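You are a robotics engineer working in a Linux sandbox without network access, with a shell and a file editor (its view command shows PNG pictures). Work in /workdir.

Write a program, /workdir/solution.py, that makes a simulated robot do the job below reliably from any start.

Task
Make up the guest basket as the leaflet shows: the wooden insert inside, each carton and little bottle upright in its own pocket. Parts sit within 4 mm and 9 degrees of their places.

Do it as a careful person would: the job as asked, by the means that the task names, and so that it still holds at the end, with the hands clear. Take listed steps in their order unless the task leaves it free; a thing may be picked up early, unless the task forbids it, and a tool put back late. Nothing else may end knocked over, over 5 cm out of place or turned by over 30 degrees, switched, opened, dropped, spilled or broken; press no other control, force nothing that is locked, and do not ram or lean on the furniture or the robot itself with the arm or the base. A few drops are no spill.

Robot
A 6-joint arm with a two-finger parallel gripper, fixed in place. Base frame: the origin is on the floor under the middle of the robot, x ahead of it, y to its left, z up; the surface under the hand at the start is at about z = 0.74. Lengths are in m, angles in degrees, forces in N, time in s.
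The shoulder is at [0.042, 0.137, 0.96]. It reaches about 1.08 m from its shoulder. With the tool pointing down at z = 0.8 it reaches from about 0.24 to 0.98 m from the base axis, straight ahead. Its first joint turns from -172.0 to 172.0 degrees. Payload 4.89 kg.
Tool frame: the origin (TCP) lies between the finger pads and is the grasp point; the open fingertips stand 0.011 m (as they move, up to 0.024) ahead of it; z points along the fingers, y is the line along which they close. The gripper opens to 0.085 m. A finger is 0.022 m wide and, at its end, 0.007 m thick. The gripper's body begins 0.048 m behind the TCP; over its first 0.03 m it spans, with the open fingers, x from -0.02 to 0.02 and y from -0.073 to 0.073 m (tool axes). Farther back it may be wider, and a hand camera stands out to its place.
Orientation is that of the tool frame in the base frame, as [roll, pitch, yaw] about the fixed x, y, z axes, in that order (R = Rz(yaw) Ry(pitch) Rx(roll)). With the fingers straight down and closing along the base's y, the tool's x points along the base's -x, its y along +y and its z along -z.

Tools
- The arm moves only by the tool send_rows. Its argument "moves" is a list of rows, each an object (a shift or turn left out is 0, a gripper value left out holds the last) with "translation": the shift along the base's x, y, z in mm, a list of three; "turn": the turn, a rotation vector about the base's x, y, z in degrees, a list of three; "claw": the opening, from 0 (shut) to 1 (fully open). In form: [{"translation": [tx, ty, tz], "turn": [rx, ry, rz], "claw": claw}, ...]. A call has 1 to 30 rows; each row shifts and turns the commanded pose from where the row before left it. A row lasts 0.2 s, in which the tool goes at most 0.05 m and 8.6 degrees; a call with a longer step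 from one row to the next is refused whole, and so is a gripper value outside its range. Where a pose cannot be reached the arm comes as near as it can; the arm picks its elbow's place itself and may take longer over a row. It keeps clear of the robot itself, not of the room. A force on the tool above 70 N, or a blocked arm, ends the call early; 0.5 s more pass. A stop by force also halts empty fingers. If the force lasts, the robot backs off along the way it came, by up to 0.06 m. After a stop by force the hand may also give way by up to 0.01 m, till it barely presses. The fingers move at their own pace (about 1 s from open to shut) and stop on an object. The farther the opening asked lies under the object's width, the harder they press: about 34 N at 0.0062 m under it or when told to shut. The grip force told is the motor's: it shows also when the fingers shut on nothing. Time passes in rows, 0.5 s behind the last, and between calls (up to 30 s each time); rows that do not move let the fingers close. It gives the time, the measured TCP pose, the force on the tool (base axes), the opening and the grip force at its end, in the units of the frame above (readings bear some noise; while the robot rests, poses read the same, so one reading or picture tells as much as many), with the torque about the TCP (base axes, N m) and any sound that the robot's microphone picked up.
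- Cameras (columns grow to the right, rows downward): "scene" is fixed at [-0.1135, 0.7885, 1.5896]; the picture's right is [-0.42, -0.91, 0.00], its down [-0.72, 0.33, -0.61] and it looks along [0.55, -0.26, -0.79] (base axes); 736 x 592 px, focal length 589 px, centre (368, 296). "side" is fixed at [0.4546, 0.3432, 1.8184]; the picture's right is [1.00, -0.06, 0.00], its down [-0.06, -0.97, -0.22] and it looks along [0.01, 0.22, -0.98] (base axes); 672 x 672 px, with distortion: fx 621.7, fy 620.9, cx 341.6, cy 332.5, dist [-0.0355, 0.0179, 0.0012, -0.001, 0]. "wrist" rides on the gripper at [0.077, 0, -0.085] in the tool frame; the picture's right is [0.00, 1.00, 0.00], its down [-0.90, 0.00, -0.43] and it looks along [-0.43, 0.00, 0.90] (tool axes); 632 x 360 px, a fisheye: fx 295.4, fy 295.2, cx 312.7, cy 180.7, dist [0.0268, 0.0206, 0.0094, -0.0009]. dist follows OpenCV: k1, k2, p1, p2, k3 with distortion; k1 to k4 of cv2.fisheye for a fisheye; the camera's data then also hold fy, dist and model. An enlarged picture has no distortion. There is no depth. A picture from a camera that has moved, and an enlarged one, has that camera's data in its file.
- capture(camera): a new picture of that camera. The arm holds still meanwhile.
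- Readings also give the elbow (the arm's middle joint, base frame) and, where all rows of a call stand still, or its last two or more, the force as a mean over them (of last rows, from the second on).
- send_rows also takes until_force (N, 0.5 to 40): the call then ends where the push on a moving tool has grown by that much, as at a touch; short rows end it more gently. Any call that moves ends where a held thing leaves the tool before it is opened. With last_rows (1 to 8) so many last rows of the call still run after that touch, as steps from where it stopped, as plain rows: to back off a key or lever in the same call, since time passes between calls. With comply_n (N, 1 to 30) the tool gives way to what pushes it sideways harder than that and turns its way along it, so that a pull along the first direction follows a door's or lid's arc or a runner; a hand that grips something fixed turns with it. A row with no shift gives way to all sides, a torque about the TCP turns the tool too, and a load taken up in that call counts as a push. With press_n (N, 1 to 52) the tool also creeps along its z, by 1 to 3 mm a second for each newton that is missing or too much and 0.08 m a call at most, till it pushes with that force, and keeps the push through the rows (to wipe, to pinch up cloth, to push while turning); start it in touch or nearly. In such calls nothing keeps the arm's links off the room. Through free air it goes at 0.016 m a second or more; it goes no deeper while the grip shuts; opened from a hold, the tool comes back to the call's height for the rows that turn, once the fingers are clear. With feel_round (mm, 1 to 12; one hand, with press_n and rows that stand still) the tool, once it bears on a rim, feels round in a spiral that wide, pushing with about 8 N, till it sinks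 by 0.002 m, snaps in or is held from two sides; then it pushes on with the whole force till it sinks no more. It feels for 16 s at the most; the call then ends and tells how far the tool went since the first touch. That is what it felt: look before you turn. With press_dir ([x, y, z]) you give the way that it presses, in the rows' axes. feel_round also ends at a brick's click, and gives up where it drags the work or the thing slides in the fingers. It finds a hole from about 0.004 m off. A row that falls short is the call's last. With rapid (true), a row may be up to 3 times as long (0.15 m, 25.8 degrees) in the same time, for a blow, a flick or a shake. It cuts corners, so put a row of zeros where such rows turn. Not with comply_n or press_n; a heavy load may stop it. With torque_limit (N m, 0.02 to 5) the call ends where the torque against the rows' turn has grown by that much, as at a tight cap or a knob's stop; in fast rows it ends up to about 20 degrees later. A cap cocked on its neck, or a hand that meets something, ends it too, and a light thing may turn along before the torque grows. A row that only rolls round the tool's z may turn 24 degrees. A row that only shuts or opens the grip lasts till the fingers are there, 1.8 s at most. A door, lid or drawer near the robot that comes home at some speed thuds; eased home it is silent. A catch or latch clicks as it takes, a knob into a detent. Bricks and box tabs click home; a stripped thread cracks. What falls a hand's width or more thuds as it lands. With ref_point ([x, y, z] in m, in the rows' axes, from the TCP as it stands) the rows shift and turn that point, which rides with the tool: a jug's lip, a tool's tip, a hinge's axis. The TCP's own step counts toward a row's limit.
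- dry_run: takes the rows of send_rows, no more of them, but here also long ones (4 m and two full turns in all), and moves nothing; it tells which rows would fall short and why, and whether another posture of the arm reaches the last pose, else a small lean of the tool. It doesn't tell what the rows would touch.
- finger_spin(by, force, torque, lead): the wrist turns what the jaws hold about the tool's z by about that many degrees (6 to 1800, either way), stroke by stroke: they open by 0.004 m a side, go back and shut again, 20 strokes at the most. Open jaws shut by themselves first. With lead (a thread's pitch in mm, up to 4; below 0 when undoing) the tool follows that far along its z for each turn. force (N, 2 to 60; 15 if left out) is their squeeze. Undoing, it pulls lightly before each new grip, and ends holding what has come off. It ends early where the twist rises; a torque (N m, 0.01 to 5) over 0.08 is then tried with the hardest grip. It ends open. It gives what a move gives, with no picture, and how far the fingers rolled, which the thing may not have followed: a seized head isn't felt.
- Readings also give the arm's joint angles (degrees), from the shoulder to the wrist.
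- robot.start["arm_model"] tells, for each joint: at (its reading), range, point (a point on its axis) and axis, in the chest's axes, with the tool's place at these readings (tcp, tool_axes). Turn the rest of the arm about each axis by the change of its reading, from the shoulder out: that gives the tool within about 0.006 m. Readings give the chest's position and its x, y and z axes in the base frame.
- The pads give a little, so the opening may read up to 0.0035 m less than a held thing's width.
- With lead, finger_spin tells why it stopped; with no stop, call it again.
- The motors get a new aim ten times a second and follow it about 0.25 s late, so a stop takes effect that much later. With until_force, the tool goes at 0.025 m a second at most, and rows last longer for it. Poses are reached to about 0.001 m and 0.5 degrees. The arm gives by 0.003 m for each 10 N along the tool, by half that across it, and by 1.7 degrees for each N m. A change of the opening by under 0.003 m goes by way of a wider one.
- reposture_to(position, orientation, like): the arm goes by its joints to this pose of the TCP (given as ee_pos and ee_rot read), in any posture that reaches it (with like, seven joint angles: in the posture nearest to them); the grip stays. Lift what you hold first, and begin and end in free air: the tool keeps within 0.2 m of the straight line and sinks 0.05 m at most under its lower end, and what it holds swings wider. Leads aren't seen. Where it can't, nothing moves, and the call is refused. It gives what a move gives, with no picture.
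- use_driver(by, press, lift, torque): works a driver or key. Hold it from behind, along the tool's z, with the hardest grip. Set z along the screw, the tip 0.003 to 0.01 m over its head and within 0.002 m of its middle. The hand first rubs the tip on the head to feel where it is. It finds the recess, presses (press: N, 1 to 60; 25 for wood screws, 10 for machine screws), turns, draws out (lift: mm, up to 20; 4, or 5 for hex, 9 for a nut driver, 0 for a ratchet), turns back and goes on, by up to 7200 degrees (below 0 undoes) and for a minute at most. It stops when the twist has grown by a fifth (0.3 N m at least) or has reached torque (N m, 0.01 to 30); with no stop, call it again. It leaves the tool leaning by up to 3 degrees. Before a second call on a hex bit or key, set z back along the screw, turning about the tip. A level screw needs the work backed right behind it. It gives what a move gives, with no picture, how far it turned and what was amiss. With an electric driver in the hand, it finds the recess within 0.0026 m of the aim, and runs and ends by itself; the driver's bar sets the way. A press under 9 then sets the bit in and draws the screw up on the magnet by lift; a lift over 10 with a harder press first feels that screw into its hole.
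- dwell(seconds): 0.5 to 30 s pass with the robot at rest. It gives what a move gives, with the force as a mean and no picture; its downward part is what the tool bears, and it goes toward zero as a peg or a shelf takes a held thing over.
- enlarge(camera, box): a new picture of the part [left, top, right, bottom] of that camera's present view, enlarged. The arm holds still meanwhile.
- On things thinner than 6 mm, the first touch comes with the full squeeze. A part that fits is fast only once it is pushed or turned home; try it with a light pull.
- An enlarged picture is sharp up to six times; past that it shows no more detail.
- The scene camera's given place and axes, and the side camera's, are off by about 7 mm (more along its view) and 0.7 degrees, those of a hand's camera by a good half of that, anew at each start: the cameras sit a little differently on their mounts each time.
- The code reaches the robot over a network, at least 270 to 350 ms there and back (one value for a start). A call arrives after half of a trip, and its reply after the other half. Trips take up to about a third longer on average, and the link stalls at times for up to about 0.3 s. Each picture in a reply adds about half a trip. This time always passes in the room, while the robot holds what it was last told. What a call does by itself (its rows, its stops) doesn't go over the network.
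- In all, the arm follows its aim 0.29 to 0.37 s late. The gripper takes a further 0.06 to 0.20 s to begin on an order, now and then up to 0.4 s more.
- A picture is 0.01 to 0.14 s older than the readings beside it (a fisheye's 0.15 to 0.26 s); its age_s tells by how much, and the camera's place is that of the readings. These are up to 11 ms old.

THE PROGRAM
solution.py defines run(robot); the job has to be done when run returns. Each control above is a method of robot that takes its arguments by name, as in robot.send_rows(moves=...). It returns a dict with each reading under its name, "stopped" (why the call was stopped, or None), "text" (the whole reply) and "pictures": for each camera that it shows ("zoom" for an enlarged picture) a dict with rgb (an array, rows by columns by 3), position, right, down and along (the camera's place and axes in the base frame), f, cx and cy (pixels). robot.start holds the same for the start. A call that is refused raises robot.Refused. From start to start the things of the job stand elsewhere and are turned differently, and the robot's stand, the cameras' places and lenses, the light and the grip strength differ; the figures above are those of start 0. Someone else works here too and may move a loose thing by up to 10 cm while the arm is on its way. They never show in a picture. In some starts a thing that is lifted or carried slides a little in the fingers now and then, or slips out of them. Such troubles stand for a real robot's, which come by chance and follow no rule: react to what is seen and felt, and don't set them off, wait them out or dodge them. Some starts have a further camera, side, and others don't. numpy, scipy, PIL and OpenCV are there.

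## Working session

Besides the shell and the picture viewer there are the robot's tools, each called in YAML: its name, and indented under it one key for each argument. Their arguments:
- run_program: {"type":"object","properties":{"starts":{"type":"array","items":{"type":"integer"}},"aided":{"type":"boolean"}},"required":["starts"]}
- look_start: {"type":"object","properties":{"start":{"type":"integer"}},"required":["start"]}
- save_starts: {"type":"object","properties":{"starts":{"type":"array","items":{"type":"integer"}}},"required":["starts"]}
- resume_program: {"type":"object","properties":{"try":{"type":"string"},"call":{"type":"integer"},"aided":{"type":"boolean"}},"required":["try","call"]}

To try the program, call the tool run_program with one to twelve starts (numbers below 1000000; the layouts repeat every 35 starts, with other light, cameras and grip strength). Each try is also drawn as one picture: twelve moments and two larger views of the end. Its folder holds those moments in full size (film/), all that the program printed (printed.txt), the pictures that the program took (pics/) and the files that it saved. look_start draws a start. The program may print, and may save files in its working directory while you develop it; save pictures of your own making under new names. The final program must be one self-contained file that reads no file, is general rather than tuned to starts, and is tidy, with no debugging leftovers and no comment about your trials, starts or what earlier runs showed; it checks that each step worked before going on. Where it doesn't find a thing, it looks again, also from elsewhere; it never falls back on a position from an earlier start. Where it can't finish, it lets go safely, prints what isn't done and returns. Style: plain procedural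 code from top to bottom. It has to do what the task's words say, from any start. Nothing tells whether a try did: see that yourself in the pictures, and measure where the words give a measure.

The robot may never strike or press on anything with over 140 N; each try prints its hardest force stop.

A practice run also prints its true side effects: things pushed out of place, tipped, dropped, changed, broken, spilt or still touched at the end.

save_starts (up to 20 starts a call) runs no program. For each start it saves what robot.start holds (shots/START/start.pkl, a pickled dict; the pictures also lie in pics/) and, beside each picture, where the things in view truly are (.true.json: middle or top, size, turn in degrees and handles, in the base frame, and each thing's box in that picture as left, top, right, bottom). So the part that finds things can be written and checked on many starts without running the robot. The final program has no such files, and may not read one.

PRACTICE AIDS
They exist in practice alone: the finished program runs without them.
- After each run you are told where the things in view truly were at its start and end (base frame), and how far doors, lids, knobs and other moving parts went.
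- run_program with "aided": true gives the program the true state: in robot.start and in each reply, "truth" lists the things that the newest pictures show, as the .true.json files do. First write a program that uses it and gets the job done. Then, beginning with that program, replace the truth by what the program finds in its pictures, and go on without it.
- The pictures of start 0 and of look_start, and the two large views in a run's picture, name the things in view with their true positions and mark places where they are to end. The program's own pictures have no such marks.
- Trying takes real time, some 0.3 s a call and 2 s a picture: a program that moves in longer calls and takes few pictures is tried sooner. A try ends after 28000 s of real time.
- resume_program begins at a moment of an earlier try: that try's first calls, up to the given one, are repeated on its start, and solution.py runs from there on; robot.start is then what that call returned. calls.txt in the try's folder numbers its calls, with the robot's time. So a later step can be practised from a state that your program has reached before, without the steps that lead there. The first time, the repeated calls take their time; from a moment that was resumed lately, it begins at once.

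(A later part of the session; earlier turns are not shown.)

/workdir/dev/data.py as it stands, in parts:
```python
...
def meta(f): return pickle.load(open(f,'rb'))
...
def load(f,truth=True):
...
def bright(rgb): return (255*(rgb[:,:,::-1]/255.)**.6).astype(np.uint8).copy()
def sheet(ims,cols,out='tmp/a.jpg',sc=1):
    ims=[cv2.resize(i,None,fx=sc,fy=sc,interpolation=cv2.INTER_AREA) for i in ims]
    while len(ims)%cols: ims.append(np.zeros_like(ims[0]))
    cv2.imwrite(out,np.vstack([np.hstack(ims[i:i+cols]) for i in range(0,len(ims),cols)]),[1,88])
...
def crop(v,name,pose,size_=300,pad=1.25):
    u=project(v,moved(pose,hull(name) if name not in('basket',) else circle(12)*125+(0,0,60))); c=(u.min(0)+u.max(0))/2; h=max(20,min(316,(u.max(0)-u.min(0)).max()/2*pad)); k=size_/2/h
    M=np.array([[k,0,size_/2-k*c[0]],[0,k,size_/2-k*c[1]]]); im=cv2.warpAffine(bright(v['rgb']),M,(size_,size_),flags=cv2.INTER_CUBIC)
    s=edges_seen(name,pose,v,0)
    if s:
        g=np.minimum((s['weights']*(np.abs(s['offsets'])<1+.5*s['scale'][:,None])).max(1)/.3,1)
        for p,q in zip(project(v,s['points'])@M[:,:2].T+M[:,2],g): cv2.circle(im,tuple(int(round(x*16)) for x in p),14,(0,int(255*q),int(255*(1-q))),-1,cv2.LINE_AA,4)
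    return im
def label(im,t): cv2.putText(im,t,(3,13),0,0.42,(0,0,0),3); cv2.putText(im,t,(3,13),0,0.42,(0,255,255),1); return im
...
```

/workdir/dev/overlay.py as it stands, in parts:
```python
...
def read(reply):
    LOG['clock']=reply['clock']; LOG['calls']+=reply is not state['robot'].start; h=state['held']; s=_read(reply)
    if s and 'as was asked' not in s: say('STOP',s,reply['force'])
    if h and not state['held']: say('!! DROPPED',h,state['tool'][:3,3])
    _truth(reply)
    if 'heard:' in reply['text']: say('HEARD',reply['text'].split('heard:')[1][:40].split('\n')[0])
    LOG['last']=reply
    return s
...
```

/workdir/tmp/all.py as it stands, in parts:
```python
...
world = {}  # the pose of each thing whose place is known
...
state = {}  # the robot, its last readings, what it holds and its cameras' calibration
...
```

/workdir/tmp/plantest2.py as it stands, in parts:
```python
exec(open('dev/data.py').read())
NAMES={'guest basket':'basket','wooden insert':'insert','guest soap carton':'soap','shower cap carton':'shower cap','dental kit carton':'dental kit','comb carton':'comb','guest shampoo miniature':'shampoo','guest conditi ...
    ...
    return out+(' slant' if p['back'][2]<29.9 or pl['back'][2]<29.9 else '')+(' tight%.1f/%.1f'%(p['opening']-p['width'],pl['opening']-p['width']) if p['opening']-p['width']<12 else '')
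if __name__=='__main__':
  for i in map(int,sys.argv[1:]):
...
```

View /workdir/runs/014_start0/film.png

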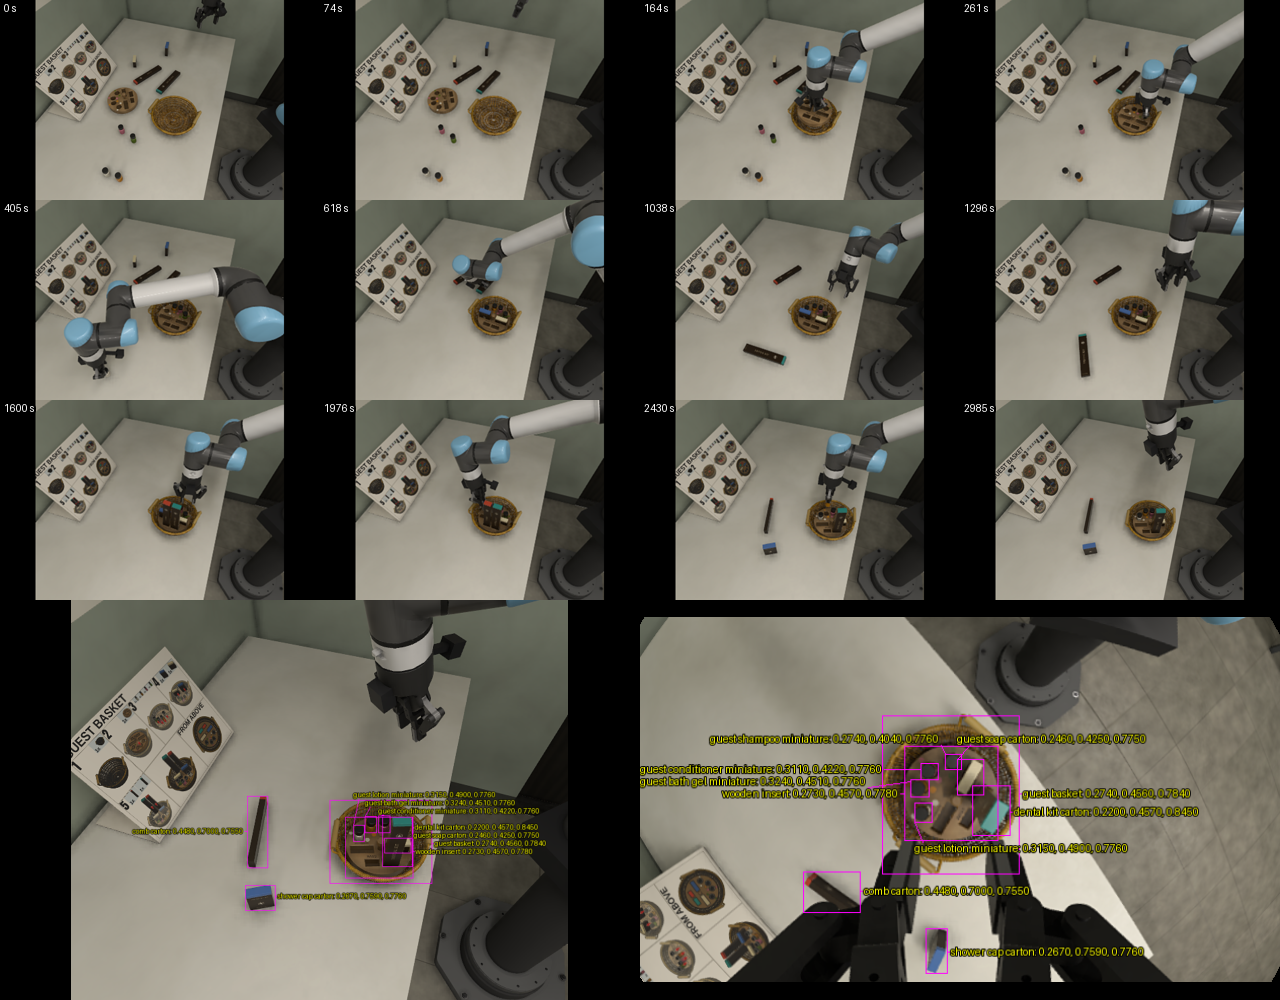

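```bash
cd /workdir && sed -n 151,330p runs/014_start0/log.txt | cut -c1-170 | grep -v "observe insert r 0.[89].*change 0\.[0-9]mm"
```

```text
[568.9 325  70] lower shower cap 21.8 509.36 78.37 False
[574.3 328  70]    grip shower cap r 0.90 sh 0.74 of 3 (0.90) change 0.6mm 0.2deg err [ 0.2 -0.6  0.4] tilt 0.4/1 <measure_held #108
[574.3 328  70] lower shower cap 94.52 1.78 0.54 False
[585.3 335  71]    grip shower cap r 0.70 sh 0.69 of 4 (0.70) change 0.3mm 0.2deg err [-0.2 -0.4  0.4] tilt 0.3/1 <measure_held #110
[585.3 335  71] lower shower cap 28.51 2.03 0.5 False
[596.0 342  71]    grip shower cap r 0.73 sh 0.47 of 4 (0.73) change 0.3mm 0.2deg err [ 0.3  0.  -0.3] tilt 0.4/0 <measure_held #112
[596.0 342  71] lower shower cap -0.19 0.88 0.46 True
[602.7 347  72]    observe shower cap r 0.80 sh 0.90 of 1 (0.80) change 1.0mm 0.6deg err [0.3 0.1 0.1] tilt 0.4/0 <let_go #114
[602.7 347  72] next dental kit True 0
[602.7 347  73] plan dental kit home cost 7.3 tilt 30 w 35.7 48.7 at [  0.   21.6 168.2] back [ 0.  0. 30.]
[609.6 350  74]    observe dental kit r 0.98 sh 1.00 of 1 (0.98) change 1.5mm 0.6deg err [0.3 0.2 0.4] tilt 89.9/90 <take #116
[621.9 357  74]    observe dental kit r 0.96 sh 1.00 of 1 (0.96) change 0.1mm 1.0deg err [0.4 0.2 0.3] tilt 89.9/90 <take #118
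[640.6 368  74] take dental kit True opening 36.1
[640.6 368  74] lower dental kit 30.0 385.55 169.61 False
[647.6 371  75]    grip dental kit r 0.92 sh 0.70 of 4 (0.92) change 1.4mm 0.2deg err [-0.5  0.  -0.6] tilt 0.3/0 <measure_held #120
[647.6 371  76]    observe insert r 0.45 sh 0.02 of 11 (0.45) change 0.9mm 0.0deg err [ 0.2  0.7 -0. ] tilt 0.0/0 <measure_held #120
[647.6 372  77] lower dental kit 90.52 0.89 0.41 False
[660.8 379  77]    grip dental kit r 0.92 sh 0.70 of 4 (0.92) change 0.5mm 0.5deg err [-0.4  0.1  0.1] tilt 0.4/0 <measure_held #123
[660.8 379  79]    observe insert r 0.57 sh 0.27 of 11 (0.35) change 81.5mm 131.7deg err [ -6.2 -89.8  -0.5] tilt 90.0/0 <<<<< <measure_held #123
[660.8 379  79] lower dental kit 28.86 330.19 117.87 False
[675.1 383  80]    grip dental kit r 0.93 sh 0.70 of 4 (0.93) change 0.2mm 0.6deg err [0.  0.1 0.7] tilt 89.5/89 <measure_held #125
[675.1 383  80] lower dental kit 92.44 2.02 0.76 False
[686.5 390  80]    grip dental kit r 0.94 sh 0.70 of 4 (0.94) change 0.3mm 0.3deg err [-0.1 -0.2 -0.4] tilt 90.1/90 <measure_held #127
[686.5 390  80] lower dental kit 10.41 0.62 0.81 False
[695.4 397  80]    grip dental kit r 0.94 sh 0.70 of 3 (0.94) change 0.2mm 0.2deg err [-0.   0.4 -0. ] tilt 90.1/90 <measure_held #129
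[695.4 397  80] lower dental kit 0.75 0.71 0.2 True
[702.6 402  81]    observe dental kit r 0.98 sh 1.00 of 1 (0.98) change 1.0mm 0.2deg err [-0.1  0.2  0.4] tilt 90.0/90 <let_go #131
[702.6 402  81] next insert True 1
[702.6 402 132] plan NONE
[702.6 402 132] next insert True 4.5
[741.3 407 135]    observe insert r 0.54 sh 0.69 of 10 (0.54)  err [ 0.5 -0.  -0. ] tilt 0.0/0 <search #134
[767.5 420 144]    observe insert r 0.64 sh 0.86 of 10 (0.64)  err [ 0.6  0.  -0. ] tilt 0.0/0 <search #141
[767.5 420 151]    observe shower cap r 0.68 sh 0.81 of 9 (0.12) change 167.6mm 109.2deg err [0.3 0.4 0.1] tilt 0.2/0 <notice_changes #141
[767.5 420 157]    observe soap r 0.55 sh 1.00 of 10 (0.28) change 50.8mm 125.4deg err [-8.3  3.6  6. ] tilt 24.4/0 <<<<< <notice_changes #141
[767.5 420 161]    observe bath gel r 0.66 sh 1.00 of 11 (0.25) change 97.1mm 87.4deg err [-0.3  1.4  1.1] tilt 4.4/0 <<<<< <notice_changes #141
[767.5 420 165]    observe lotion r 0.59 sh 0.73 of 10 (0.18) change 145.2mm 92.6deg err [-0.3  0.4  0.9] tilt 2.8/0 <notice_changes #141
[767.5 420 165] next shampoo True 1
[767.5 420 207] plan NONE
[767.5 420 207] next shampoo True 4.5
[805.2 425 208]    observe shampoo r 0.34 sh 0.87 of 9 (0.07)  err [28.5 14.5 13. ] tilt 65.5/0 <<<<< <search #144
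[829.6 438 212]    observe shampoo r 0.43 sh 0.82 of 10 (0.06)  err [70.3 21.5  1.9] tilt 19.9/0 <<<<< <search #151
[829.6 438 221]    observe soap r 0.63 sh 1.00 of 11 (0.28) change 34.6mm 90.9deg err [ 7.3 -8.4  7.7] tilt 36.0/0 <<<<< <notice_changes #151
[829.6 438 225]    observe bath gel r 0.64 sh 0.92 of 11 (0.24) change 96.1mm 89.7deg err [-0.6  0.   1.1] tilt 0.8/0 <notice_changes #151
[829.6 438 228]    observe lotion r 0.59 sh 0.72 of 11 (0.17) change 145.1mm 92.8deg err [-0.6  0.4  0.5] tilt 2.4/0 <notice_changes #151
[829.6 438 228] next shampoo True 8.0
[872.2 451 231]    observe shampoo r 0.50 sh 1.00 of 10 (0.09)  err [71.  67.5  1.1] tilt 11.4/0 <<<<< <search #158
[872.2 451 236]    observe soap r 0.66 sh 0.91 of 11 (0.30) change 49.8mm 126.5deg err [-7.2  2.3  4.2] tilt 19.4/0 <<<<< <notice_changes #158
[872.2 451 238]    observe lotion r 0.49 sh 1.00 of 11 (0.16) change 94.7mm 84.5deg err [-71.4 -57.3   1.8] tilt 14.6/0 <<<<< <notice_changes #158
[872.2 451 238] next shampoo True 8.5
[872.2 451 243] plan shampoo home cost 3.2 tilt 11 w 23.6 36.6 at [-0.   0.  69.2] back [ 0.  0. 30.]
[892.0 454 244]    observe shampoo r 0.57 sh 0.76 of 11 (0.57) change 5.0mm 7.9deg err [66.7 66.9  3.6] tilt 11.4/0 <<<<< <take #160
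[903.5 461 246]    observe shampoo r 0.57 sh 0.72 of 11 (0.55) change 94.3mm 12.8deg err [ 0.5 -0.2  0.8] tilt 1.4/0 <take #162
[903.5 461 246] take shampoo False opening 36.8
[903.5 461 246] next conditioner True 1
[903.5 461 274] plan NONE
[903.5 461 274] next conditioner True 4.5
[943.5 466 274]    observe conditioner r 0.71 sh 0.71 of 1 (0.71)  err [0.1 0.4 1.1] tilt 0.4/0 <search #165
[943.5 466 276]    observe bath gel r 0.63 sh 0.71 of 11 (0.23) change 97.0mm 87.8deg err [-0.7  1.2  1.4] tilt 3.7/0 <<<<< <notice_changes #165
[943.5 466 277]    observe lotion r 0.55 sh 0.46 of 11 (0.15) change 579.7mm 101.9deg err [-535.7  150.8  -23.9] tilt 90.0/0 <<<<< <notice_changes #165
[943.5 466 277] next bath gel True 1
[943.5 466 303] plan NONE
[943.5 466 303] next bath gel True 4.5
[980.1 471 304]    observe bath gel r 0.66 sh 0.71 of 10 (0.66)  err [-0.5 -0.3  0.9] tilt 0.4/0 <search #168
[1004.6 484 305]    observe bath gel r 0.69 sh 0.85 of 1 (0.69)  err [-0.4 -0.3  1.5] tilt 0.9/0 <search #175
[1004.6 484 311]    observe lotion r 0.64 sh 0.42 of 9 (0.17) change 1050.2mm 100.6deg err [-784.2  596.2  -23.9] tilt 90.0/0 <<<<< <notice_changes #175
[1004.6 484 311] next soap False 1
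[1004.6 484 319] plan soap STOP [507.4 699.1 740. ] cost 6.2 tilt 19 w 17.8 30.8 at [14.  -0.  60.2] back [ 0.  0. 30.]
[1024.2 487 319]    observe soap r 0.76 sh 1.00 of 1 (0.76) change 5.9mm 14.1deg err [-2.4  1.9  0.8] tilt 6.5/0 <<<<< <take #177
[1024.2 487 321]    observe lotion r 0.38 sh 0.78 of 11 (0.13) change 339.6mm 80.5deg err [-112.2  192.5  -23.9] tilt 90.0/0 <<<<< <notice_changes #177
[1024.2 487 321] take soap False opening 31.0
[1024.2 487 321] next lotion True 1
[1024.2 487 327] plan lotion STOP [528.8 402.9 752.1] cost 11.5 tilt 24 w 55.0 68.0 at [-15.8  16.2  27.5] back [  6.3 -10.3  27.5]
[1037.8 490 328]    observe lotion r 0.40 sh 1.00 of 11 (0.20) change 144.9mm 139.6deg err [-39.7 -43.1  79.3] tilt 102.6/0 <<<<< <take #179
[1037.8 490 328] take lotion False opening 67.8
[1037.8 490 328] next lotion True 1.5
[1046.9 495 329]    observe lotion r 0.55 sh 0.71 of 11 (0.55)  err [ 0.5 -0.2  0.1] tilt 1.0/0 <search #182
[1071.5 508 333]    observe lotion r 0.60 sh 0.75 of 10 (0.60)  err [-0.3  0.1  0.6] tilt 2.0/0 <search #189
[1071.5 508 336] next dental kit True 1
[1071.5 508 337] plan dental kit home cost 7.4 tilt 30 w 35.7 48.7 at [ -0.   18.7 180.5] back [ 0.  0. 30.]
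[1085.1 511 338]    observe dental kit r 0.98 sh 1.00 of 1 (0.98) change 0.1mm 0.0deg err [0.  0.  0.4] tilt 90.0/90 <take #191
[1097.1 518 338]    observe dental kit r 0.98 sh 0.89 of 1 (0.98) change 0.3mm 0.0deg err [0.1 0.3 0.4] tilt 90.0/90 <take #193
[1115.8 529 338] take dental kit True opening 36.0
[1115.8 529 338] lower dental kit 28.84 329.78 117.85 False
[1126.4 533 339]    grip dental kit r 0.93 sh 0.64 of 4 (0.93) change 0.5mm 0.1deg err [-0.3 -0.1 -0.6] tilt 0.2/0 <measure_held #195
[1126.4 533 340]    observe insert r 0.48 sh 0.02 of 11 (0.48) change 0.7mm 0.0deg err [-0.1  0.1 -0. ] tilt 0.0/0 <measure_held #195
[1126.4 534 341] lower dental kit 93.57 1.07 0.43 False
[1139.7 541 341]    grip dental kit r 0.92 sh 0.63 of 4 (0.92) change 0.6mm 0.6deg err [ 0.2  0.3 -0.5] tilt 0.2/0 <measure_held #198
[1139.7 541 342]    observe insert r 0.36 sh 0.11 of 11 (0.28) change 174.2mm 130.1deg err [-103.4   87.9  106.9] tilt 97.2/0 <<<<< <measure_held #198
[1139.7 542 343] lower dental kit 27.63 0.27 0.3 False
[1151.3 549 343]    grip dental kit r 0.90 sh 0.64 of 4 (0.90) change 0.1mm 0.1deg err [-0.5  0.8 -0.6] tilt 0.2/0 <measure_held #201
[1151.3 549 345]    observe insert r 0.59 sh 0.28 of 11 (0.34) change 54.6mm 90.4deg err [-25.2 -61.5  -1.6] tilt 89.6/0 <<<<< <measure_held #201
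[1151.3 549 346] lower dental kit 21.18 301.76 94.68 False
[1160.5 552 346]    grip dental kit r 0.94 sh 0.84 of 4 (0.94) change 0.6mm 0.2deg err [0.4 0.3 0.6] tilt 89.5/89 <measure_held #203
[1160.5 552 346] lower dental kit 93.38 1.67 0.82 False
[1172.0 559 346]    grip dental kit r 0.94 sh 0.84 of 4 (0.94) change 0.6mm 0.1deg err [-0.7  0.   0.3] tilt 89.7/89 <measure_held #205
[1188.0 563 352] next dental kit False 2
[1195.8 568 352]    observe dental kit r 0.92 sh 1.00 of 6 (0.17)  err [-0.  -0.1  0.4] tilt 90.0/90 <search #208
[1195.8 568 353] next insert True 5.0
[1195.8 568 391] plan NONE
[1195.8 568 391] next insert True 8.5
[1234.9 573 394]    observe insert r 0.63 sh 0.66 of 10 (0.63)  err [ 0.5 -0.1 -0. ] tilt 0.0/0 <search #211
[1261.4 586 398]    observe insert r 0.67 sh 0.91 of 5 (0.67)  err [ 0.4  0.1 -0. ] tilt 0.0/0 <search #218
[1261.4 586 404]    observe shower cap r 0.72 sh 1.00 of 9 (0.31) change 116.8mm 90.3deg err [0.3 0.4 0.2] tilt 0.3/0 <notice_changes #218
[1261.4 586 409]    observe bath gel r 0.65 sh 1.00 of 11 (0.33) change 90.1mm 85.2deg err [0.5 1.6 1. ] tilt 5.4/0 <<<<< <notice_changes #218
[1261.4 586 412]    observe lotion r 0.60 sh 1.00 of 11 (0.19) change 122.9mm 89.3deg err [-0.5  0.9  0.7] tilt 2.9/0 <notice_changes #218
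[1261.4 586 412] next shampoo True 9.0
[1261.4 586 420] plan NONE
[1261.4 586 420] next shampoo True 12.5
[1295.9 591 420]    observe shampoo r 0.70 sh 0.71 of 1 (0.70)  err [0.2 0.1 0.4] tilt 1.7/0 <search #221
[1295.9 591 422]    observe bath gel r 0.65 sh 0.72 of 11 (0.28) change 90.1mm 84.4deg err [0.6 1.6 1. ] tilt 6.0/0 <<<<< <notice_changes #221
[1295.9 591 423]    observe lotion r 0.36 sh 0.95 of 11 (0.17) change 88.3mm 76.2deg err [-15.2 -24.3  23. ] tilt 53.7/0 <<<<< <notice_changes #221
[1295.9 591 423] next lotion True 2.0
[1295.9 591 428] plan lotion home cost 7.6 tilt 44 w 23.6 36.6 at [16.4  0.  62.4] back [ 0.  0. 30.]
[1313.2 595 429]    observe lotion r 0.58 sh 0.72 of 11 (0.23) change 125.6mm 81.4deg err [1.1 3.2 0.6] tilt 8.3/0 <<<<< <take #223
[1313.2 595 430]    observe bath gel r 0.47 sh 1.00 of 11 (0.34) change 83.9mm 78.6deg err [ 11.3 -14.   26. ] tilt 66.1/0 <<<<< <notice_changes #223
[1313.2 595 430] take lotion False opening 37.2
[1313.2 595 430] next lotion True 2.5
[1313.2 595 435] plan lotion home cost 3.5 tilt 21 w 23.6 36.6 at [-1.6 -5.8 68.4] back [ 0.  0. 30.]
[1325.7 598 436]    observe lotion r 0.59 sh 0.71 of 11 (0.59) change 1.6mm 4.9deg err [0.  2.1 0.4] tilt 5.3/0 <<<<< <take #225
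[1325.7 598 436] take lotion False opening 37.2
[1325.7 598 436] next soap False 1.5
[1325.7 598 443] plan NONE
[1325.7 598 443] next soap False 5.0
[1337.0 599 443] !! TRAVEL failed in look [ 225.   326.1 1045.7]
[1344.1 604 445]    observe soap r 0.66 sh 0.85 of 9 (0.63)  err [  8.9 -10.    7.8] tilt 43.8/0 <<<<< <search #228
[1370.1 617 451]    observe soap r 0.65 sh 0.74 of 9 (0.65)  err [-0.9  0.7  0.5] tilt 1.8/0 <search #235
[1370.1 617 458]    observe bath gel r 0.69 sh 0.83 of 11 (0.34) change 88.3mm 88.4deg err [-0.  -0.1  1.2] tilt 1.5/0 <notice_changes #235
[1370.1 617 458] next conditioner True 5.0
[1370.1 617 501] plan NONE
[1370.1 617 501] next conditioner True 8.5
[1409.2 622 502]    observe conditioner r 0.71 sh 0.72 of 1 (0.71)  err [0.2 0.1 0.9] tilt 0.5/0 <search #238
[1409.2 622 503] next dental kit True 2.5
[1409.2 622 504] plan dental kit home cost 5.5 tilt 45 w 35.7 48.7 at [  0.   17.6 187.3] back [ 0.  0. 30.]
[1416.3 625 504]    observe dental kit r 0.94 sh 1.00 of 1 (0.94) change 0.2mm 0.0deg err [ 0.  -0.3  0.4] tilt 90.0/90 <take #240
[1428.5 632 505]    observe dental kit r 0.96 sh 1.00 of 1 (0.96) change 0.1mm 0.0deg err [ 0.1 -0.3  0.4] tilt 90.0/90 <take #242
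[1442.3 640 505] take dental kit True opening 36.0
[1442.3 640 505] lower dental kit 29.44 304.82 156.93 False
[1448.9 643 505]    grip dental kit r 0.87 sh 0.85 of 2 (0.87) change 0.4mm 0.6deg err [-0.1 -0.4  0.1] tilt 0.7/0 <measure_held #244
[1448.9 643 506]    observe insert r 0.76 sh 0.47 of 1 (0.76) change 0.3mm 0.0deg err [ 0.6 -0.2 -0. ] tilt 0.0/0 <measure_held #244
[1448.9 643 506] lower dental kit 92.24 1.99 0.7 False
[1459.8 650 506]    grip dental kit r 0.79 sh 0.85 of 3 (0.79) change 0.6mm 0.5deg err [ 0.7 -0.  -0.2] tilt 0.2/0 <measure_held #246
[1459.8 650 506]    observe insert r 0.75 sh 0.47 of 1 (0.75) change 0.1mm 0.0deg err [ 0.5 -0.1 -0. ] tilt 0.0/0 <measure_held #246
[1459.8 650 506] lower dental kit 28.97 2.83 0.19 False
[1470.6 657 507]    grip dental kit r 0.83 sh 0.68 of 3 (0.83) change 0.2mm 0.2deg err [ 0.5 -0.1 -0.3] tilt 0.5/1 <measure_held #248
[1470.6 657 507]    observe insert r 0.74 sh 0.40 of 1 (0.74) change 0.6mm 0.1deg err [ 0.2 -0.6 -0. ] tilt 0.0/0 <measure_held #248
[1470.6 657 507] lower dental kit -0.12 0.58 0.55 True
[1477.6 662 507]    observe dental kit r 0.88 sh 0.84 of 1 (0.88) change 0.6mm 0.5deg err [ 0.8 -0.3  0. ] tilt 0.5/0 <let_go #250
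[1477.6 662 507] next comb True 0
[1477.6 662 509] plan comb home cost 13.9 tilt 30 w 30.7 43.7 at [  0.   22.  168.4] back [ 0.  0. 30.]
[1484.6 665 509]    observe comb r 0.96 sh 1.00 of 1 (0.96) change 0.9mm 2.0deg err [-0.1  0.3 -0.2] tilt 89.9/90 <take #252
[1496.7 672 510]    observe comb r 0.97 sh 1.00 of 1 (0.97) change 0.1mm 0.6deg err [-0.   0.2 -0.2] tilt 90.0/90 <take #254
[1514.8 683 510] take comb True opening 31.1
[1514.8 683 510] lower comb 27.28 412.93 159.95 False
[1524.3 687 510]    grip comb r 0.90 sh 0.69 of 4 (0.90) change 0.8mm 0.4deg err [ 0.3 -0.5 -0.3] tilt 3.8/4 <measure_held #256
[1524.3 687 512]    observe insert r 0.59 sh 0.15 of 11 (0.59) change 0.5mm 0.4deg err [ 0.6 -0.9 -0. ] tilt 0.0/0 <measure_held #256
[1524.3 687 512] lower comb 91.02 2.92 0.86 False
[1536.5 694 512]    grip comb r 0.90 sh 0.70 of 4 (0.90) change 0.5mm 0.2deg err [-0.1 -0.1 -0.1] tilt 3.3/3 <measure_held #258
[1536.5 694 514]    observe insert r 0.48 sh 0.15 of 11 (0.48) change 0.2mm 0.1deg err [ 0.5 -0.8 -0. ] tilt 0.0/0 <measure_held #258
[1536.5 695 515] lower comb 29.24 2.86 0.24 False
[1548.5 702 515]    grip comb r 0.91 sh 0.70 of 4 (0.91) change 0.2mm 0.2deg err [-0.3  0.1  0.2] tilt 3.3/3 <measure_held #261
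[1548.5 702 517]    observe insert r 0.47 sh 0.15 of 11 (0.47) change 0.3mm 0.2deg err [ 0.4 -0.7 -0. ] tilt 0.0/0 <measure_held #261
[1548.5 703 518] lower comb 20.5 1.67 0.4 True
[1554.5 706 518]    grip comb r 0.91 sh 0.71 of 4 (0.91) change 0.6mm 0.5deg err [-0.4 -0.3  0.3] tilt 3.3/3 <measure_held #264
[1554.5 706 520]    observe insert r 0.44 sh 0.12 of 11 (0.43) change 1.6mm 169.5deg err [-0.5  0.2 -0. ] tilt 0.0/0 <measure_held #264
[1554.5 707 521] lower comb 28.54 0.95 0.33 False
[1567.7 714 521]    grip comb r 0.90 sh 0.70 of 4 (0.90) change 0.8mm 0.6deg err [-0.7  0.4 -0.5] tilt 3.5/4 <measure_held #267
[1567.7 714 523]    observe insert r 0.54 sh 0.19 of 11 (0.54) change 0.1mm 0.1deg err [ 0.7  0.1 -0. ] tilt 0.0/0 <measure_held #267
[1567.7 714 523] lower comb -0.18 0.86 0.51 True
[1574.2 716 523] !! MOVED comb [-4. -2. -1.] tilt 0 hand at [-27.9  39.9  87.5]
[1575.9 719 523]    observe comb r 0.94 sh 0.60 of 1 (0.94) change 5.8mm 3.7deg err [-1.1  0.9  0.2] tilt 0.7/0 <let_go #269
[1585.2 724 524]    observe basket r 0.90 sh 0.94 of 1 (0.90) change 0.5mm 0.3deg err [ 0.4  0.2 -0. ] tilt 0.0/0 <inspect #272
[1585.2 724 524]    observe comb r 0.80 sh 1.00 of 1 (0.80) change 2.2mm 1.6deg err [ 0.4 -0.6  0.7] tilt 0.5/0 <inspect #272
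[1585.2 724 524]    observe dental kit r 0.89 sh 1.00 of 1 (0.89) change 1.0mm 0.3deg err [-0.1  0.2  0.8] tilt 0.4/0 <inspect #272
[1585.2 724 524]    observe shower cap r 0.81 sh 0.92 of 1 (0.81) change 4.8mm 8.1deg err [ 1.3  4.9 -0.3] tilt 7.9/0 <<<<< <inspect #272
[1585.2 724 524]    observe soap r 0.80 sh 0.88 of 1 (0.80) change 0.1mm 1.1deg err [-0.8  0.   0.5] tilt 0.8/0 <inspect #272
[1585.2 724 525]    observe shampoo r 0.71 sh 0.74 of 1 (0.71) change 3.0mm 2.0deg err [-1.6  0.9  2.3] tilt 3.7/0 <<<<< <inspect #272
```

```bash
cd /workdir && grep -n "MOVED\|STOP st\|HEARD\|DROPPED" runs/014_start0/log.txt | cut -c1-170 | head -30; grep -n "plan \|take " runs/014_start0/log.txt | grep -v "<" | sed -n 42,75p | cut -c1-150; sed -n 41,60p runs/014_start0/calls.txt | tr '\n' ';'
```

```text
322:[1574.2 716 523] !! MOVED comb [-4. -2. -1.] tilt 0 hand at [-27.9  39.9  87.5]
354:[1665.0 765 541] !! MOVED soap [-2. -3.  0.] tilt 0 hand at [81.6 70.4 85. ]
355:[1665.0 765 541] !! MOVED dental kit [-3. -2.  0.] tilt 0 hand at [91.6 31.4 15. ]
356:[1665.0 765 541] !! MOVED comb [-3. -2.  0.] tilt 0 hand at [59.6  3.4 15. ]
357:[1665.0 765 541] !! MOVED shampoo [-1. -3.  0.] tilt 0 hand at [ 63.6 101.4  84. ]
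365:[1692.9 773 558] !! MOVED shower cap [ 0. 11. -5.] tilt 19 hand at [ 27.7  21.5 109.8]
462:[2082.3 1003 619] !! MOVED basket [-6. -4.  0.] tilt 0 hand at [36.9 53.4 79.1]
463:[2082.3 1003 619] !! MOVED insert [-6. -4.  0.] tilt 0 hand at [38.9 53.4 85.1]
464:[2082.3 1003 619] !! MOVED soap [-4. -5.  0.] tilt 0 hand at [77.9 72.4 88.1]
465:[2082.3 1003 619] !! MOVED dental kit [-6. -6.  0.] tilt 0 hand at [88.9 32.4 18.1]
466:[2082.3 1003 619] !! MOVED comb [-8. -5.  0.] tilt 0 hand at [56.9  4.4 18.1]
467:[2082.3 1003 619] !! MOVED shampoo [-3. -5.  0.] tilt 0 hand at [ 58.9 102.4  87.1]
468:[2082.3 1003 619] !! MOVED conditioner [-3. -4.  0.] tilt 0 hand at [17.9 99.4 87.1]
469:[2082.3 1003 619] !! MOVED bath gel [-4. -2.  0.] tilt 0 hand at [-4.1 78.4 87.1]
470:[2082.3 1003 619] !! MOVED lotion [-6. -2.  0.] tilt 0 hand at [-11.1  39.4  87.1]
474:[2090.2 1009 620] !! MOVED insert [-2. -2.  0.] tilt 0 hand at [38.1 54.2 84.6]
475:[2090.2 1009 620] !! MOVED dental kit [-2. -2.  0.] tilt 0 hand at [88.1 35.2 17.6]
476:[2090.2 1009 620] !! MOVED comb [-2. -2.  0.] tilt 0 hand at [58.1  6.2 17.6]
480:[2097.7 1015 621] !! MOVED basket [-4. -4.  0.] tilt 0 hand at [35.6 55.3 77. ]
481:[2097.7 1015 621] !! MOVED insert [-4. -4.  0.] tilt 0 hand at [38.6 55.3 83. ]
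482:[2097.7 1015 621] !! MOVED soap [-4. -5.  0.] tilt 0 hand at [75.6 75.3 86. ]
483:[2097.7 1015 621] !! MOVED dental kit [-5. -6.  0.] tilt 0 hand at [88.6 36.3 16. ]
484:[2097.7 1015 621] !! MOVED comb [-5. -5.  0.] tilt 0 hand at [58.6  7.3 16. ]
485:[2097.7 1015 621] !! MOVED shampoo [-3. -5.  0.] tilt 0 hand at [ 54.6 105.3  85. ]
486:[2097.7 1015 621] !! MOVED conditioner [-3. -4.  0.] tilt 0 hand at [ 14.6 100.3  85. ]
487:[2097.7 1015 621] !! MOVED bath gel [-3. -2.  0.] tilt 0 hand at [-6.4 78.3 85. ]
488:[2097.7 1015 621] !! MOVED lotion [-4. -3.  0.] tilt 0 hand at [-11.4  38.3  85. ]
492:[2105.1 1021 622] !! MOVED basket [-4. -4.  0.] tilt 0 hand at [34.3 56.8 76.8]
493:[2105.1 1021 622] !! MOVED insert [-5. -5.  0.] tilt 0 hand at [36.3 56.8 82.8]
494:[2105.1 1021 622] !! MOVED soap [-4. -5.  0.] tilt 0 hand at [73.3 78.8 85.8]
337:[1600.5 727 535] take shampoo False opening 37.0
339:[1600.5 727 536] plan shower cap home cost 4.1 tilt 23 w 17.8 30.8 at [27.1 -0.  84.5] back [ 0.  0. 30.]
343:[1640.3 748 539] take shower cap True opening 18.3
369:[1700.8 778 564] plan shower cap home cost 5.7 tilt 49 w 17.8 30.8 at [-20.8   0.   87.1] back [-9.6 20.4 19.8]
372:[1722.7 787 565] take shower cap False opening 30.8
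374:[1722.7 787 568] plan shower cap home cost 5.6 tilt 52 w 17.8 30.8 at [-20.8   0.   87.1] back [-10.5  21.3  18.3]
377:[1759.6 809 569] take shower cap False opening 30.9
379:[1759.6 809 571] plan shower cap home cost 5.6 tilt 52 w 17.8 30.8 at [-20.8   0.   87.1] back [-10.9  21.   18.4]
381:[1763.7 812 574] take shower cap False opening 30.9
383:[1763.7 812 576] plan shower cap home cost 6.1 tilt 48 w 17.8 30.8 at [-13.8   0.   87.1] back [ 0.  0. 30.]
385:[1774.4 815 578] take shower cap False opening 30.9
387:[1774.4 815 580] plan shower cap home cost 3.6 tilt 43 w 17.8 30.8 at [-20.8   0.   87.1] back [ 0.  0. 30.]
390:[1794.2 825 581] take shower cap False opening 30.9
392:[1794.2 825 583] plan shower cap home cost 5.6 tilt 49 w 17.8 30.8 at [-20.8   0.   87.1] back [-10.1  20.1  19.8]
395:[1827.1 844 585] take shower cap False opening 30.7
397:[1827.1 844 587] plan shower cap home cost 5.6 tilt 50 w 17.8 30.8 at [-20.8   0.   87.1] back [-10.2  20.7  19.2]
400:[1861.3 865 588] take shower cap False opening 31.0
402:[1861.3 865 591] plan shower cap home cost 5.6 tilt 50 w 17.8 30.8 at [-20.8  -0.   87.1] back [-9.8 20.7 19.4]
405:[1895.7 886 592] take shower cap False opening 30.8
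407:[1895.7 886 594] plan shower cap home cost 5.6 tilt 52 w 17.8 30.8 at [-20.8  -0.   87.1] back [-10.8  20.9  18.6]
409:[1899.9 889 597] take shower cap False opening 30.8
411:[1899.9 889 599] plan shower cap home cost 6.1 tilt 47 w 17.8 30.8 at [-13.8   0.   87.1] back [ 0.  0. 30.]
413:[1910.5 892 602] take shower cap False opening 30.8
415:[1910.5 892 603] plan shower cap home cost 3.3 tilt 29 w 17.8 30.8 at [-20.8   0.   87.1] back [ 0.  0. 30.]
418:[1945.4 912 604] take shower cap True opening 19.4
448:[2024.6 967 615] plan shower cap home cost 3.7 tilt 15 w 17.8 30.8 at [-20.8   0.   87.1] back [ 0.  0. 30.]
451:[2058.0 988 616] take shower cap True opening 18.2
591:[2202.7 1088 644] plan NONE
598:[2217.0 1093 661] plan NONE
600:[2217.0 1093 668] plan NONE
607:[2274.3 1111 719] plan comb STOP [363.5 745.5 755.4] cost 28.6 tilt 30 w 15.8 28.8 at [ -7.7   0.  195.1] back [ 0.  0. 30.]
618:[2335.6 1129 720] take comb True opening 15.9
628:[2368.9 1151 728] plan bath gel home cost 3.5 tilt 26 w 23.6 36.6 at [ 7.6  0.  59.1] back [ 0.  0. 30.]
630:[2381.8 1154 729] take bath gel False opening 36.8
41 121.2 s send_rows;42 122.6 s send_rows;43 123.9 s send_rows;44 125.3 s send_rows;45 126.6 s send_rows;46 127.0 s enlarge;47 127.6 s enlarge;48 129.4 s send_rows;49 130.7 s send_rows;50 132.1 s send_rows;51 133.4 s send_rows;52 136.0 s send_rows;53 137.4 s send_rows;54 138.7 s send_rows;55 140.1 s send_rows;56 141.5 s send_rows;57 143.1 s send_rows;58 144.9 s send_rows;59 150.7 s send_rows;60 151.0 s enlarge;
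```

```bash
cd /workdir && sed -n '343,368p;451,492p' runs/014_start0/log.txt | cut -c1-170 | grep -v "MOVED [scdl]\|MOVED bat"; cat tmp/tile.py; python3 tmp/tile.py tmp/a.jpg 4 0.6 runs/014_start0/v{119,120,122,123,255,256,260,261}.png
```

```text
[1640.3 748 539] take shower cap True opening 18.3
[1640.3 748 539] lower shower cap 29.96 11.38 8.78 False
[1642.9 751 539]    grip shower cap r 0.86 sh 0.66 of 4 (0.86) change 5.6mm 9.7deg err [-2.2  0.3  0.3] tilt 9.7/8 <measure_held #280
[1642.9 751 539]    observe insert r 0.85 sh 0.61 of 1 (0.85) change 0.3mm 0.1deg err [ 0.4  0.3 -0. ] tilt 0.0/0 <measure_held #280
[1642.9 751 539] lower shower cap 95.9 11.37 9.72 False
[1654.5 758 540]    grip shower cap r 0.67 sh 0.64 of 4 (0.67) change 2.5mm 4.4deg err [ 0.   2.5 -0.2] tilt 4.6/4 <measure_held #282
[1654.5 758 540]    observe insert r 0.82 sh 0.59 of 1 (0.82) change 0.2mm 0.1deg err [ 0.3  0.5 -0. ] tilt 0.0/0 <measure_held #282
[1654.5 758 540] lower shower cap 29.06 5.58 4.61 False
[1661.8 764 540]    grip shower cap r 0.64 sh 0.64 of 6 (0.64) change 3.4mm 6.0deg err [2.6 3.9 0.7] tilt 5.9/4 <<<<< <measure_held #284
[1661.8 764 541]    observe insert r 0.85 sh 0.58 of 1 (0.85) change 0.3mm 0.1deg err [ 0.6  0.4 -0. ] tilt 0.0/0 <measure_held #284
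[1661.8 764 541] lower shower cap 29.95 6.4 5.92 False
[1669.0 770 541]    grip shower cap r 0.61 sh 0.64 of 6 (0.58) change 18.2mm 35.2deg err [16.1 -8.   3.3] tilt 35.3/9 <<<<< <measure_held #286
[1669.0 770 541]    observe insert r 0.77 sh 0.49 of 1 (0.77) change 3.0mm 1.0deg err [ 0.4 -0.6 -0. ] tilt 0.0/0 <measure_held #286
[1669.0 770 558] !! TRAVEL failed in set_aside [573.7 638.9 860.1]
[1669.0 770 558] !! TRAVEL failed in set_aside [513.7 728.9 860.1]
[1669.0 770 558] !! TRAVEL failed in set_aside [393.7 788.9 860.1]
[1669.0 770 558] !! TRAVEL failed in set_aside [603.7 548.9 860.1]
[1669.0 770 558] !! TRAVEL failed in set_aside [303.7 788.9 860.1]
[1692.9 773 558] next shower cap True 2
[1700.8 778 561]    observe shower cap r 0.66 sh 0.94 of 11 (0.33)  err [15.4 -5.2  8.5] tilt 47.4/19 <<<<< <search #289
[1700.8 778 562] next shower cap True 2.5
[2058.0 988 616] take shower cap True opening 18.2
[2058.0 988 616] lower shower cap 20.01 216.76 36.98 False
[2062.8 991 617]    grip shower cap r 0.86 sh 0.62 of 4 (0.86) change 0.9mm 0.4deg err [ 0.2 -0.2 -0.2] tilt 0.7/1 <measure_held #353
[2062.8 991 617]    observe insert r 0.82 sh 0.72 of 1 (0.82) change 0.1mm 0.0deg err [ 0.1  0.4 -0. ] tilt 0.0/0 <measure_held #353
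[2062.8 991 617] lower shower cap 91.89 0.54 0.86 False
[2071.2 996 618]    grip shower cap r 0.68 sh 0.62 of 4 (0.68) change 3.3mm 5.6deg err [ 2.6  1.6 -0.4] tilt 5.8/0 <<<<< <measure_held #355
[2071.2 996 618]    observe insert r 0.79 sh 0.62 of 1 (0.79) change 0.1mm 0.0deg err [ 0.   0.3 -0. ] tilt 0.0/0 <measure_held #355
[2071.2 996 618] lower shower cap 28.89 7.52 5.76 False
[2078.7 1002 619]    grip shower cap r 0.64 sh 0.64 of 6 (0.64) change 3.1mm 5.5deg err [ 4.6  3.4 -2. ] tilt 5.6/6 <<<<< <measure_held #357
[2078.7 1002 619]    observe insert r 0.81 sh 0.59 of 1 (0.81) change 0.8mm 0.2deg err [-0.7 -0.1 -0. ] tilt 0.0/0 <measure_held #357
[2078.7 1002 619] lower shower cap 28.28 7.38 5.59 False
[2082.3 1003 619] !! MOVED basket [-6. -4.  0.] tilt 0 hand at [36.9 53.4 79.1]
[2082.3 1003 619] !! MOVED insert [-6. -4.  0.] tilt 0 hand at [38.9 53.4 85.1]
[2086.5 1008 620]    grip shower cap r 0.65 sh 0.64 of 6 (0.65) change 1.9mm 3.1deg err [ 3.   2.9 -1.3] tilt 3.2/11 <<<<< <measure_held #359
[2086.5 1008 620]    observe insert r 0.74 sh 0.59 of 1 (0.74) change 6.8mm 2.0deg err [ 0.1 -0.5 -0. ] tilt 0.0/0 <measure_held #359
[2086.5 1008 620] lower shower cap 30.81 3.28 3.66 False
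[2090.2 1009 620] !! MOVED insert [-2. -2.  0.] tilt 0 hand at [38.1 54.2 84.6]
[2094.4 1014 620]    grip shower cap r 0.76 sh 0.64 of 3 (0.76) change 2.1mm 3.6deg err [ 4.2  3.7 -1.8] tilt 3.8/8 <<<<< <measure_held #361
[2094.4 1014 621]    observe insert r 0.81 sh 0.58 of 1 (0.81) change 2.4mm 0.6deg err [ 0.4 -0.2 -0. ] tilt 0.0/0 <measure_held #361
[2094.4 1014 621] lower shower cap 29.41 7.18 3.84 False
[2097.7 1015 621] !! MOVED basket [-4. -4.  0.] tilt 0 hand at [35.6 55.3 77. ]
[2097.7 1015 621] !! MOVED insert [-4. -4.  0.] tilt 0 hand at [38.6 55.3 83. ]
[2101.8 1020 621]    grip shower cap r 0.74 sh 0.64 of 4 (0.74) change 0.5mm 0.8deg err [ 4.   4.7 -2.7] tilt 0.9/12 <<<<< <measure_held #363
[2101.8 1020 622]    observe insert r 0.73 sh 0.49 of 1 (0.73) change 6.3mm 1.7deg err [-0.  -0.6 -0. ] tilt 0.0/0 <measure_held #363
[2101.8 1020 622] lower shower cap 30.44 7.66 1.71 False
[2105.1 1021 622] !! MOVED basket [-4. -4.  0.] tilt 0 hand at [34.3 56.8 76.8]
import sys, cv2, numpy as np
out=sys.argv[1]; cols=int(sys.argv[2]); sc=float(sys.argv[3])
ims=[cv2.imread(f) for f in sys.argv[4:]]
ims=[cv2.resize(i,None,fx=sc,fy=sc,interpolation=cv2.INTER_AREA if sc<1 else cv2.INTER_CUBIC) for i in ims]
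h=max(i.shape[0] for i in ims); w=max(i.shape[1] for i in ims)
rows=(len(ims)+cols-1)//cols
M=np.zeros((rows*h,cols*w,3),np.uint8)
for k,i in enumerate(ims):
    cv2.putText(i,sys.argv[4+k].split('/')[-1][:14],(3,14),0,0.5,(0,255,255),1)
    M[k//cols*h:k//cols*h+i.shape[0],k%cols*w:k%cols*w+i.shape[1]]=i
cv2.imwrite(out,M)
```

```bash
cd /workdir && cat > tmp/show.py <<'E'
# show.py run first last step : the pictures with the believed poses drawn in
exec(open('dev/data.py').read())
def replay(run,i):
    f=f'/workdir/runs/{run}/v{i:03d}.pkl'; d=meta(f)
    state.update(mounts=dict(d['mounts']),casts={k:list(v) for k,v in d['casts'].items()},doubts={},ground=d['ground'],width=d['width'])
    v=load(f,False); world.clear(); world.update(d['world']); return v
if __name__=='__main__':
    run=sys.argv[1]; ims=[]
    for i in map(int,sys.argv[3:]):
        v=replay(run,i); n=state['held'] if sys.argv[2]=='held' else sys.argv[2]
        if n=='-': im=cv2.resize(bright(v['rgb']),(400,400),interpolation=cv2.INTER_AREA)
        else: im=crop(v,n,state['tool']@state['grip'] if n==state['held'] else world[n],400,1.8)
        ims.append(label(im,'%d %s'%(i,v['source'])))
    sheet(ims,4)
E
python3 tmp/show.py 014_start0 held 352 353 354 355 356 357 358 359; cp tmp/a.jpg tmp/b.jpg;  python3 tmp/show.py 014_start0 - 119 120 122 123 255 256 260 261
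```

```text
(no output)
```

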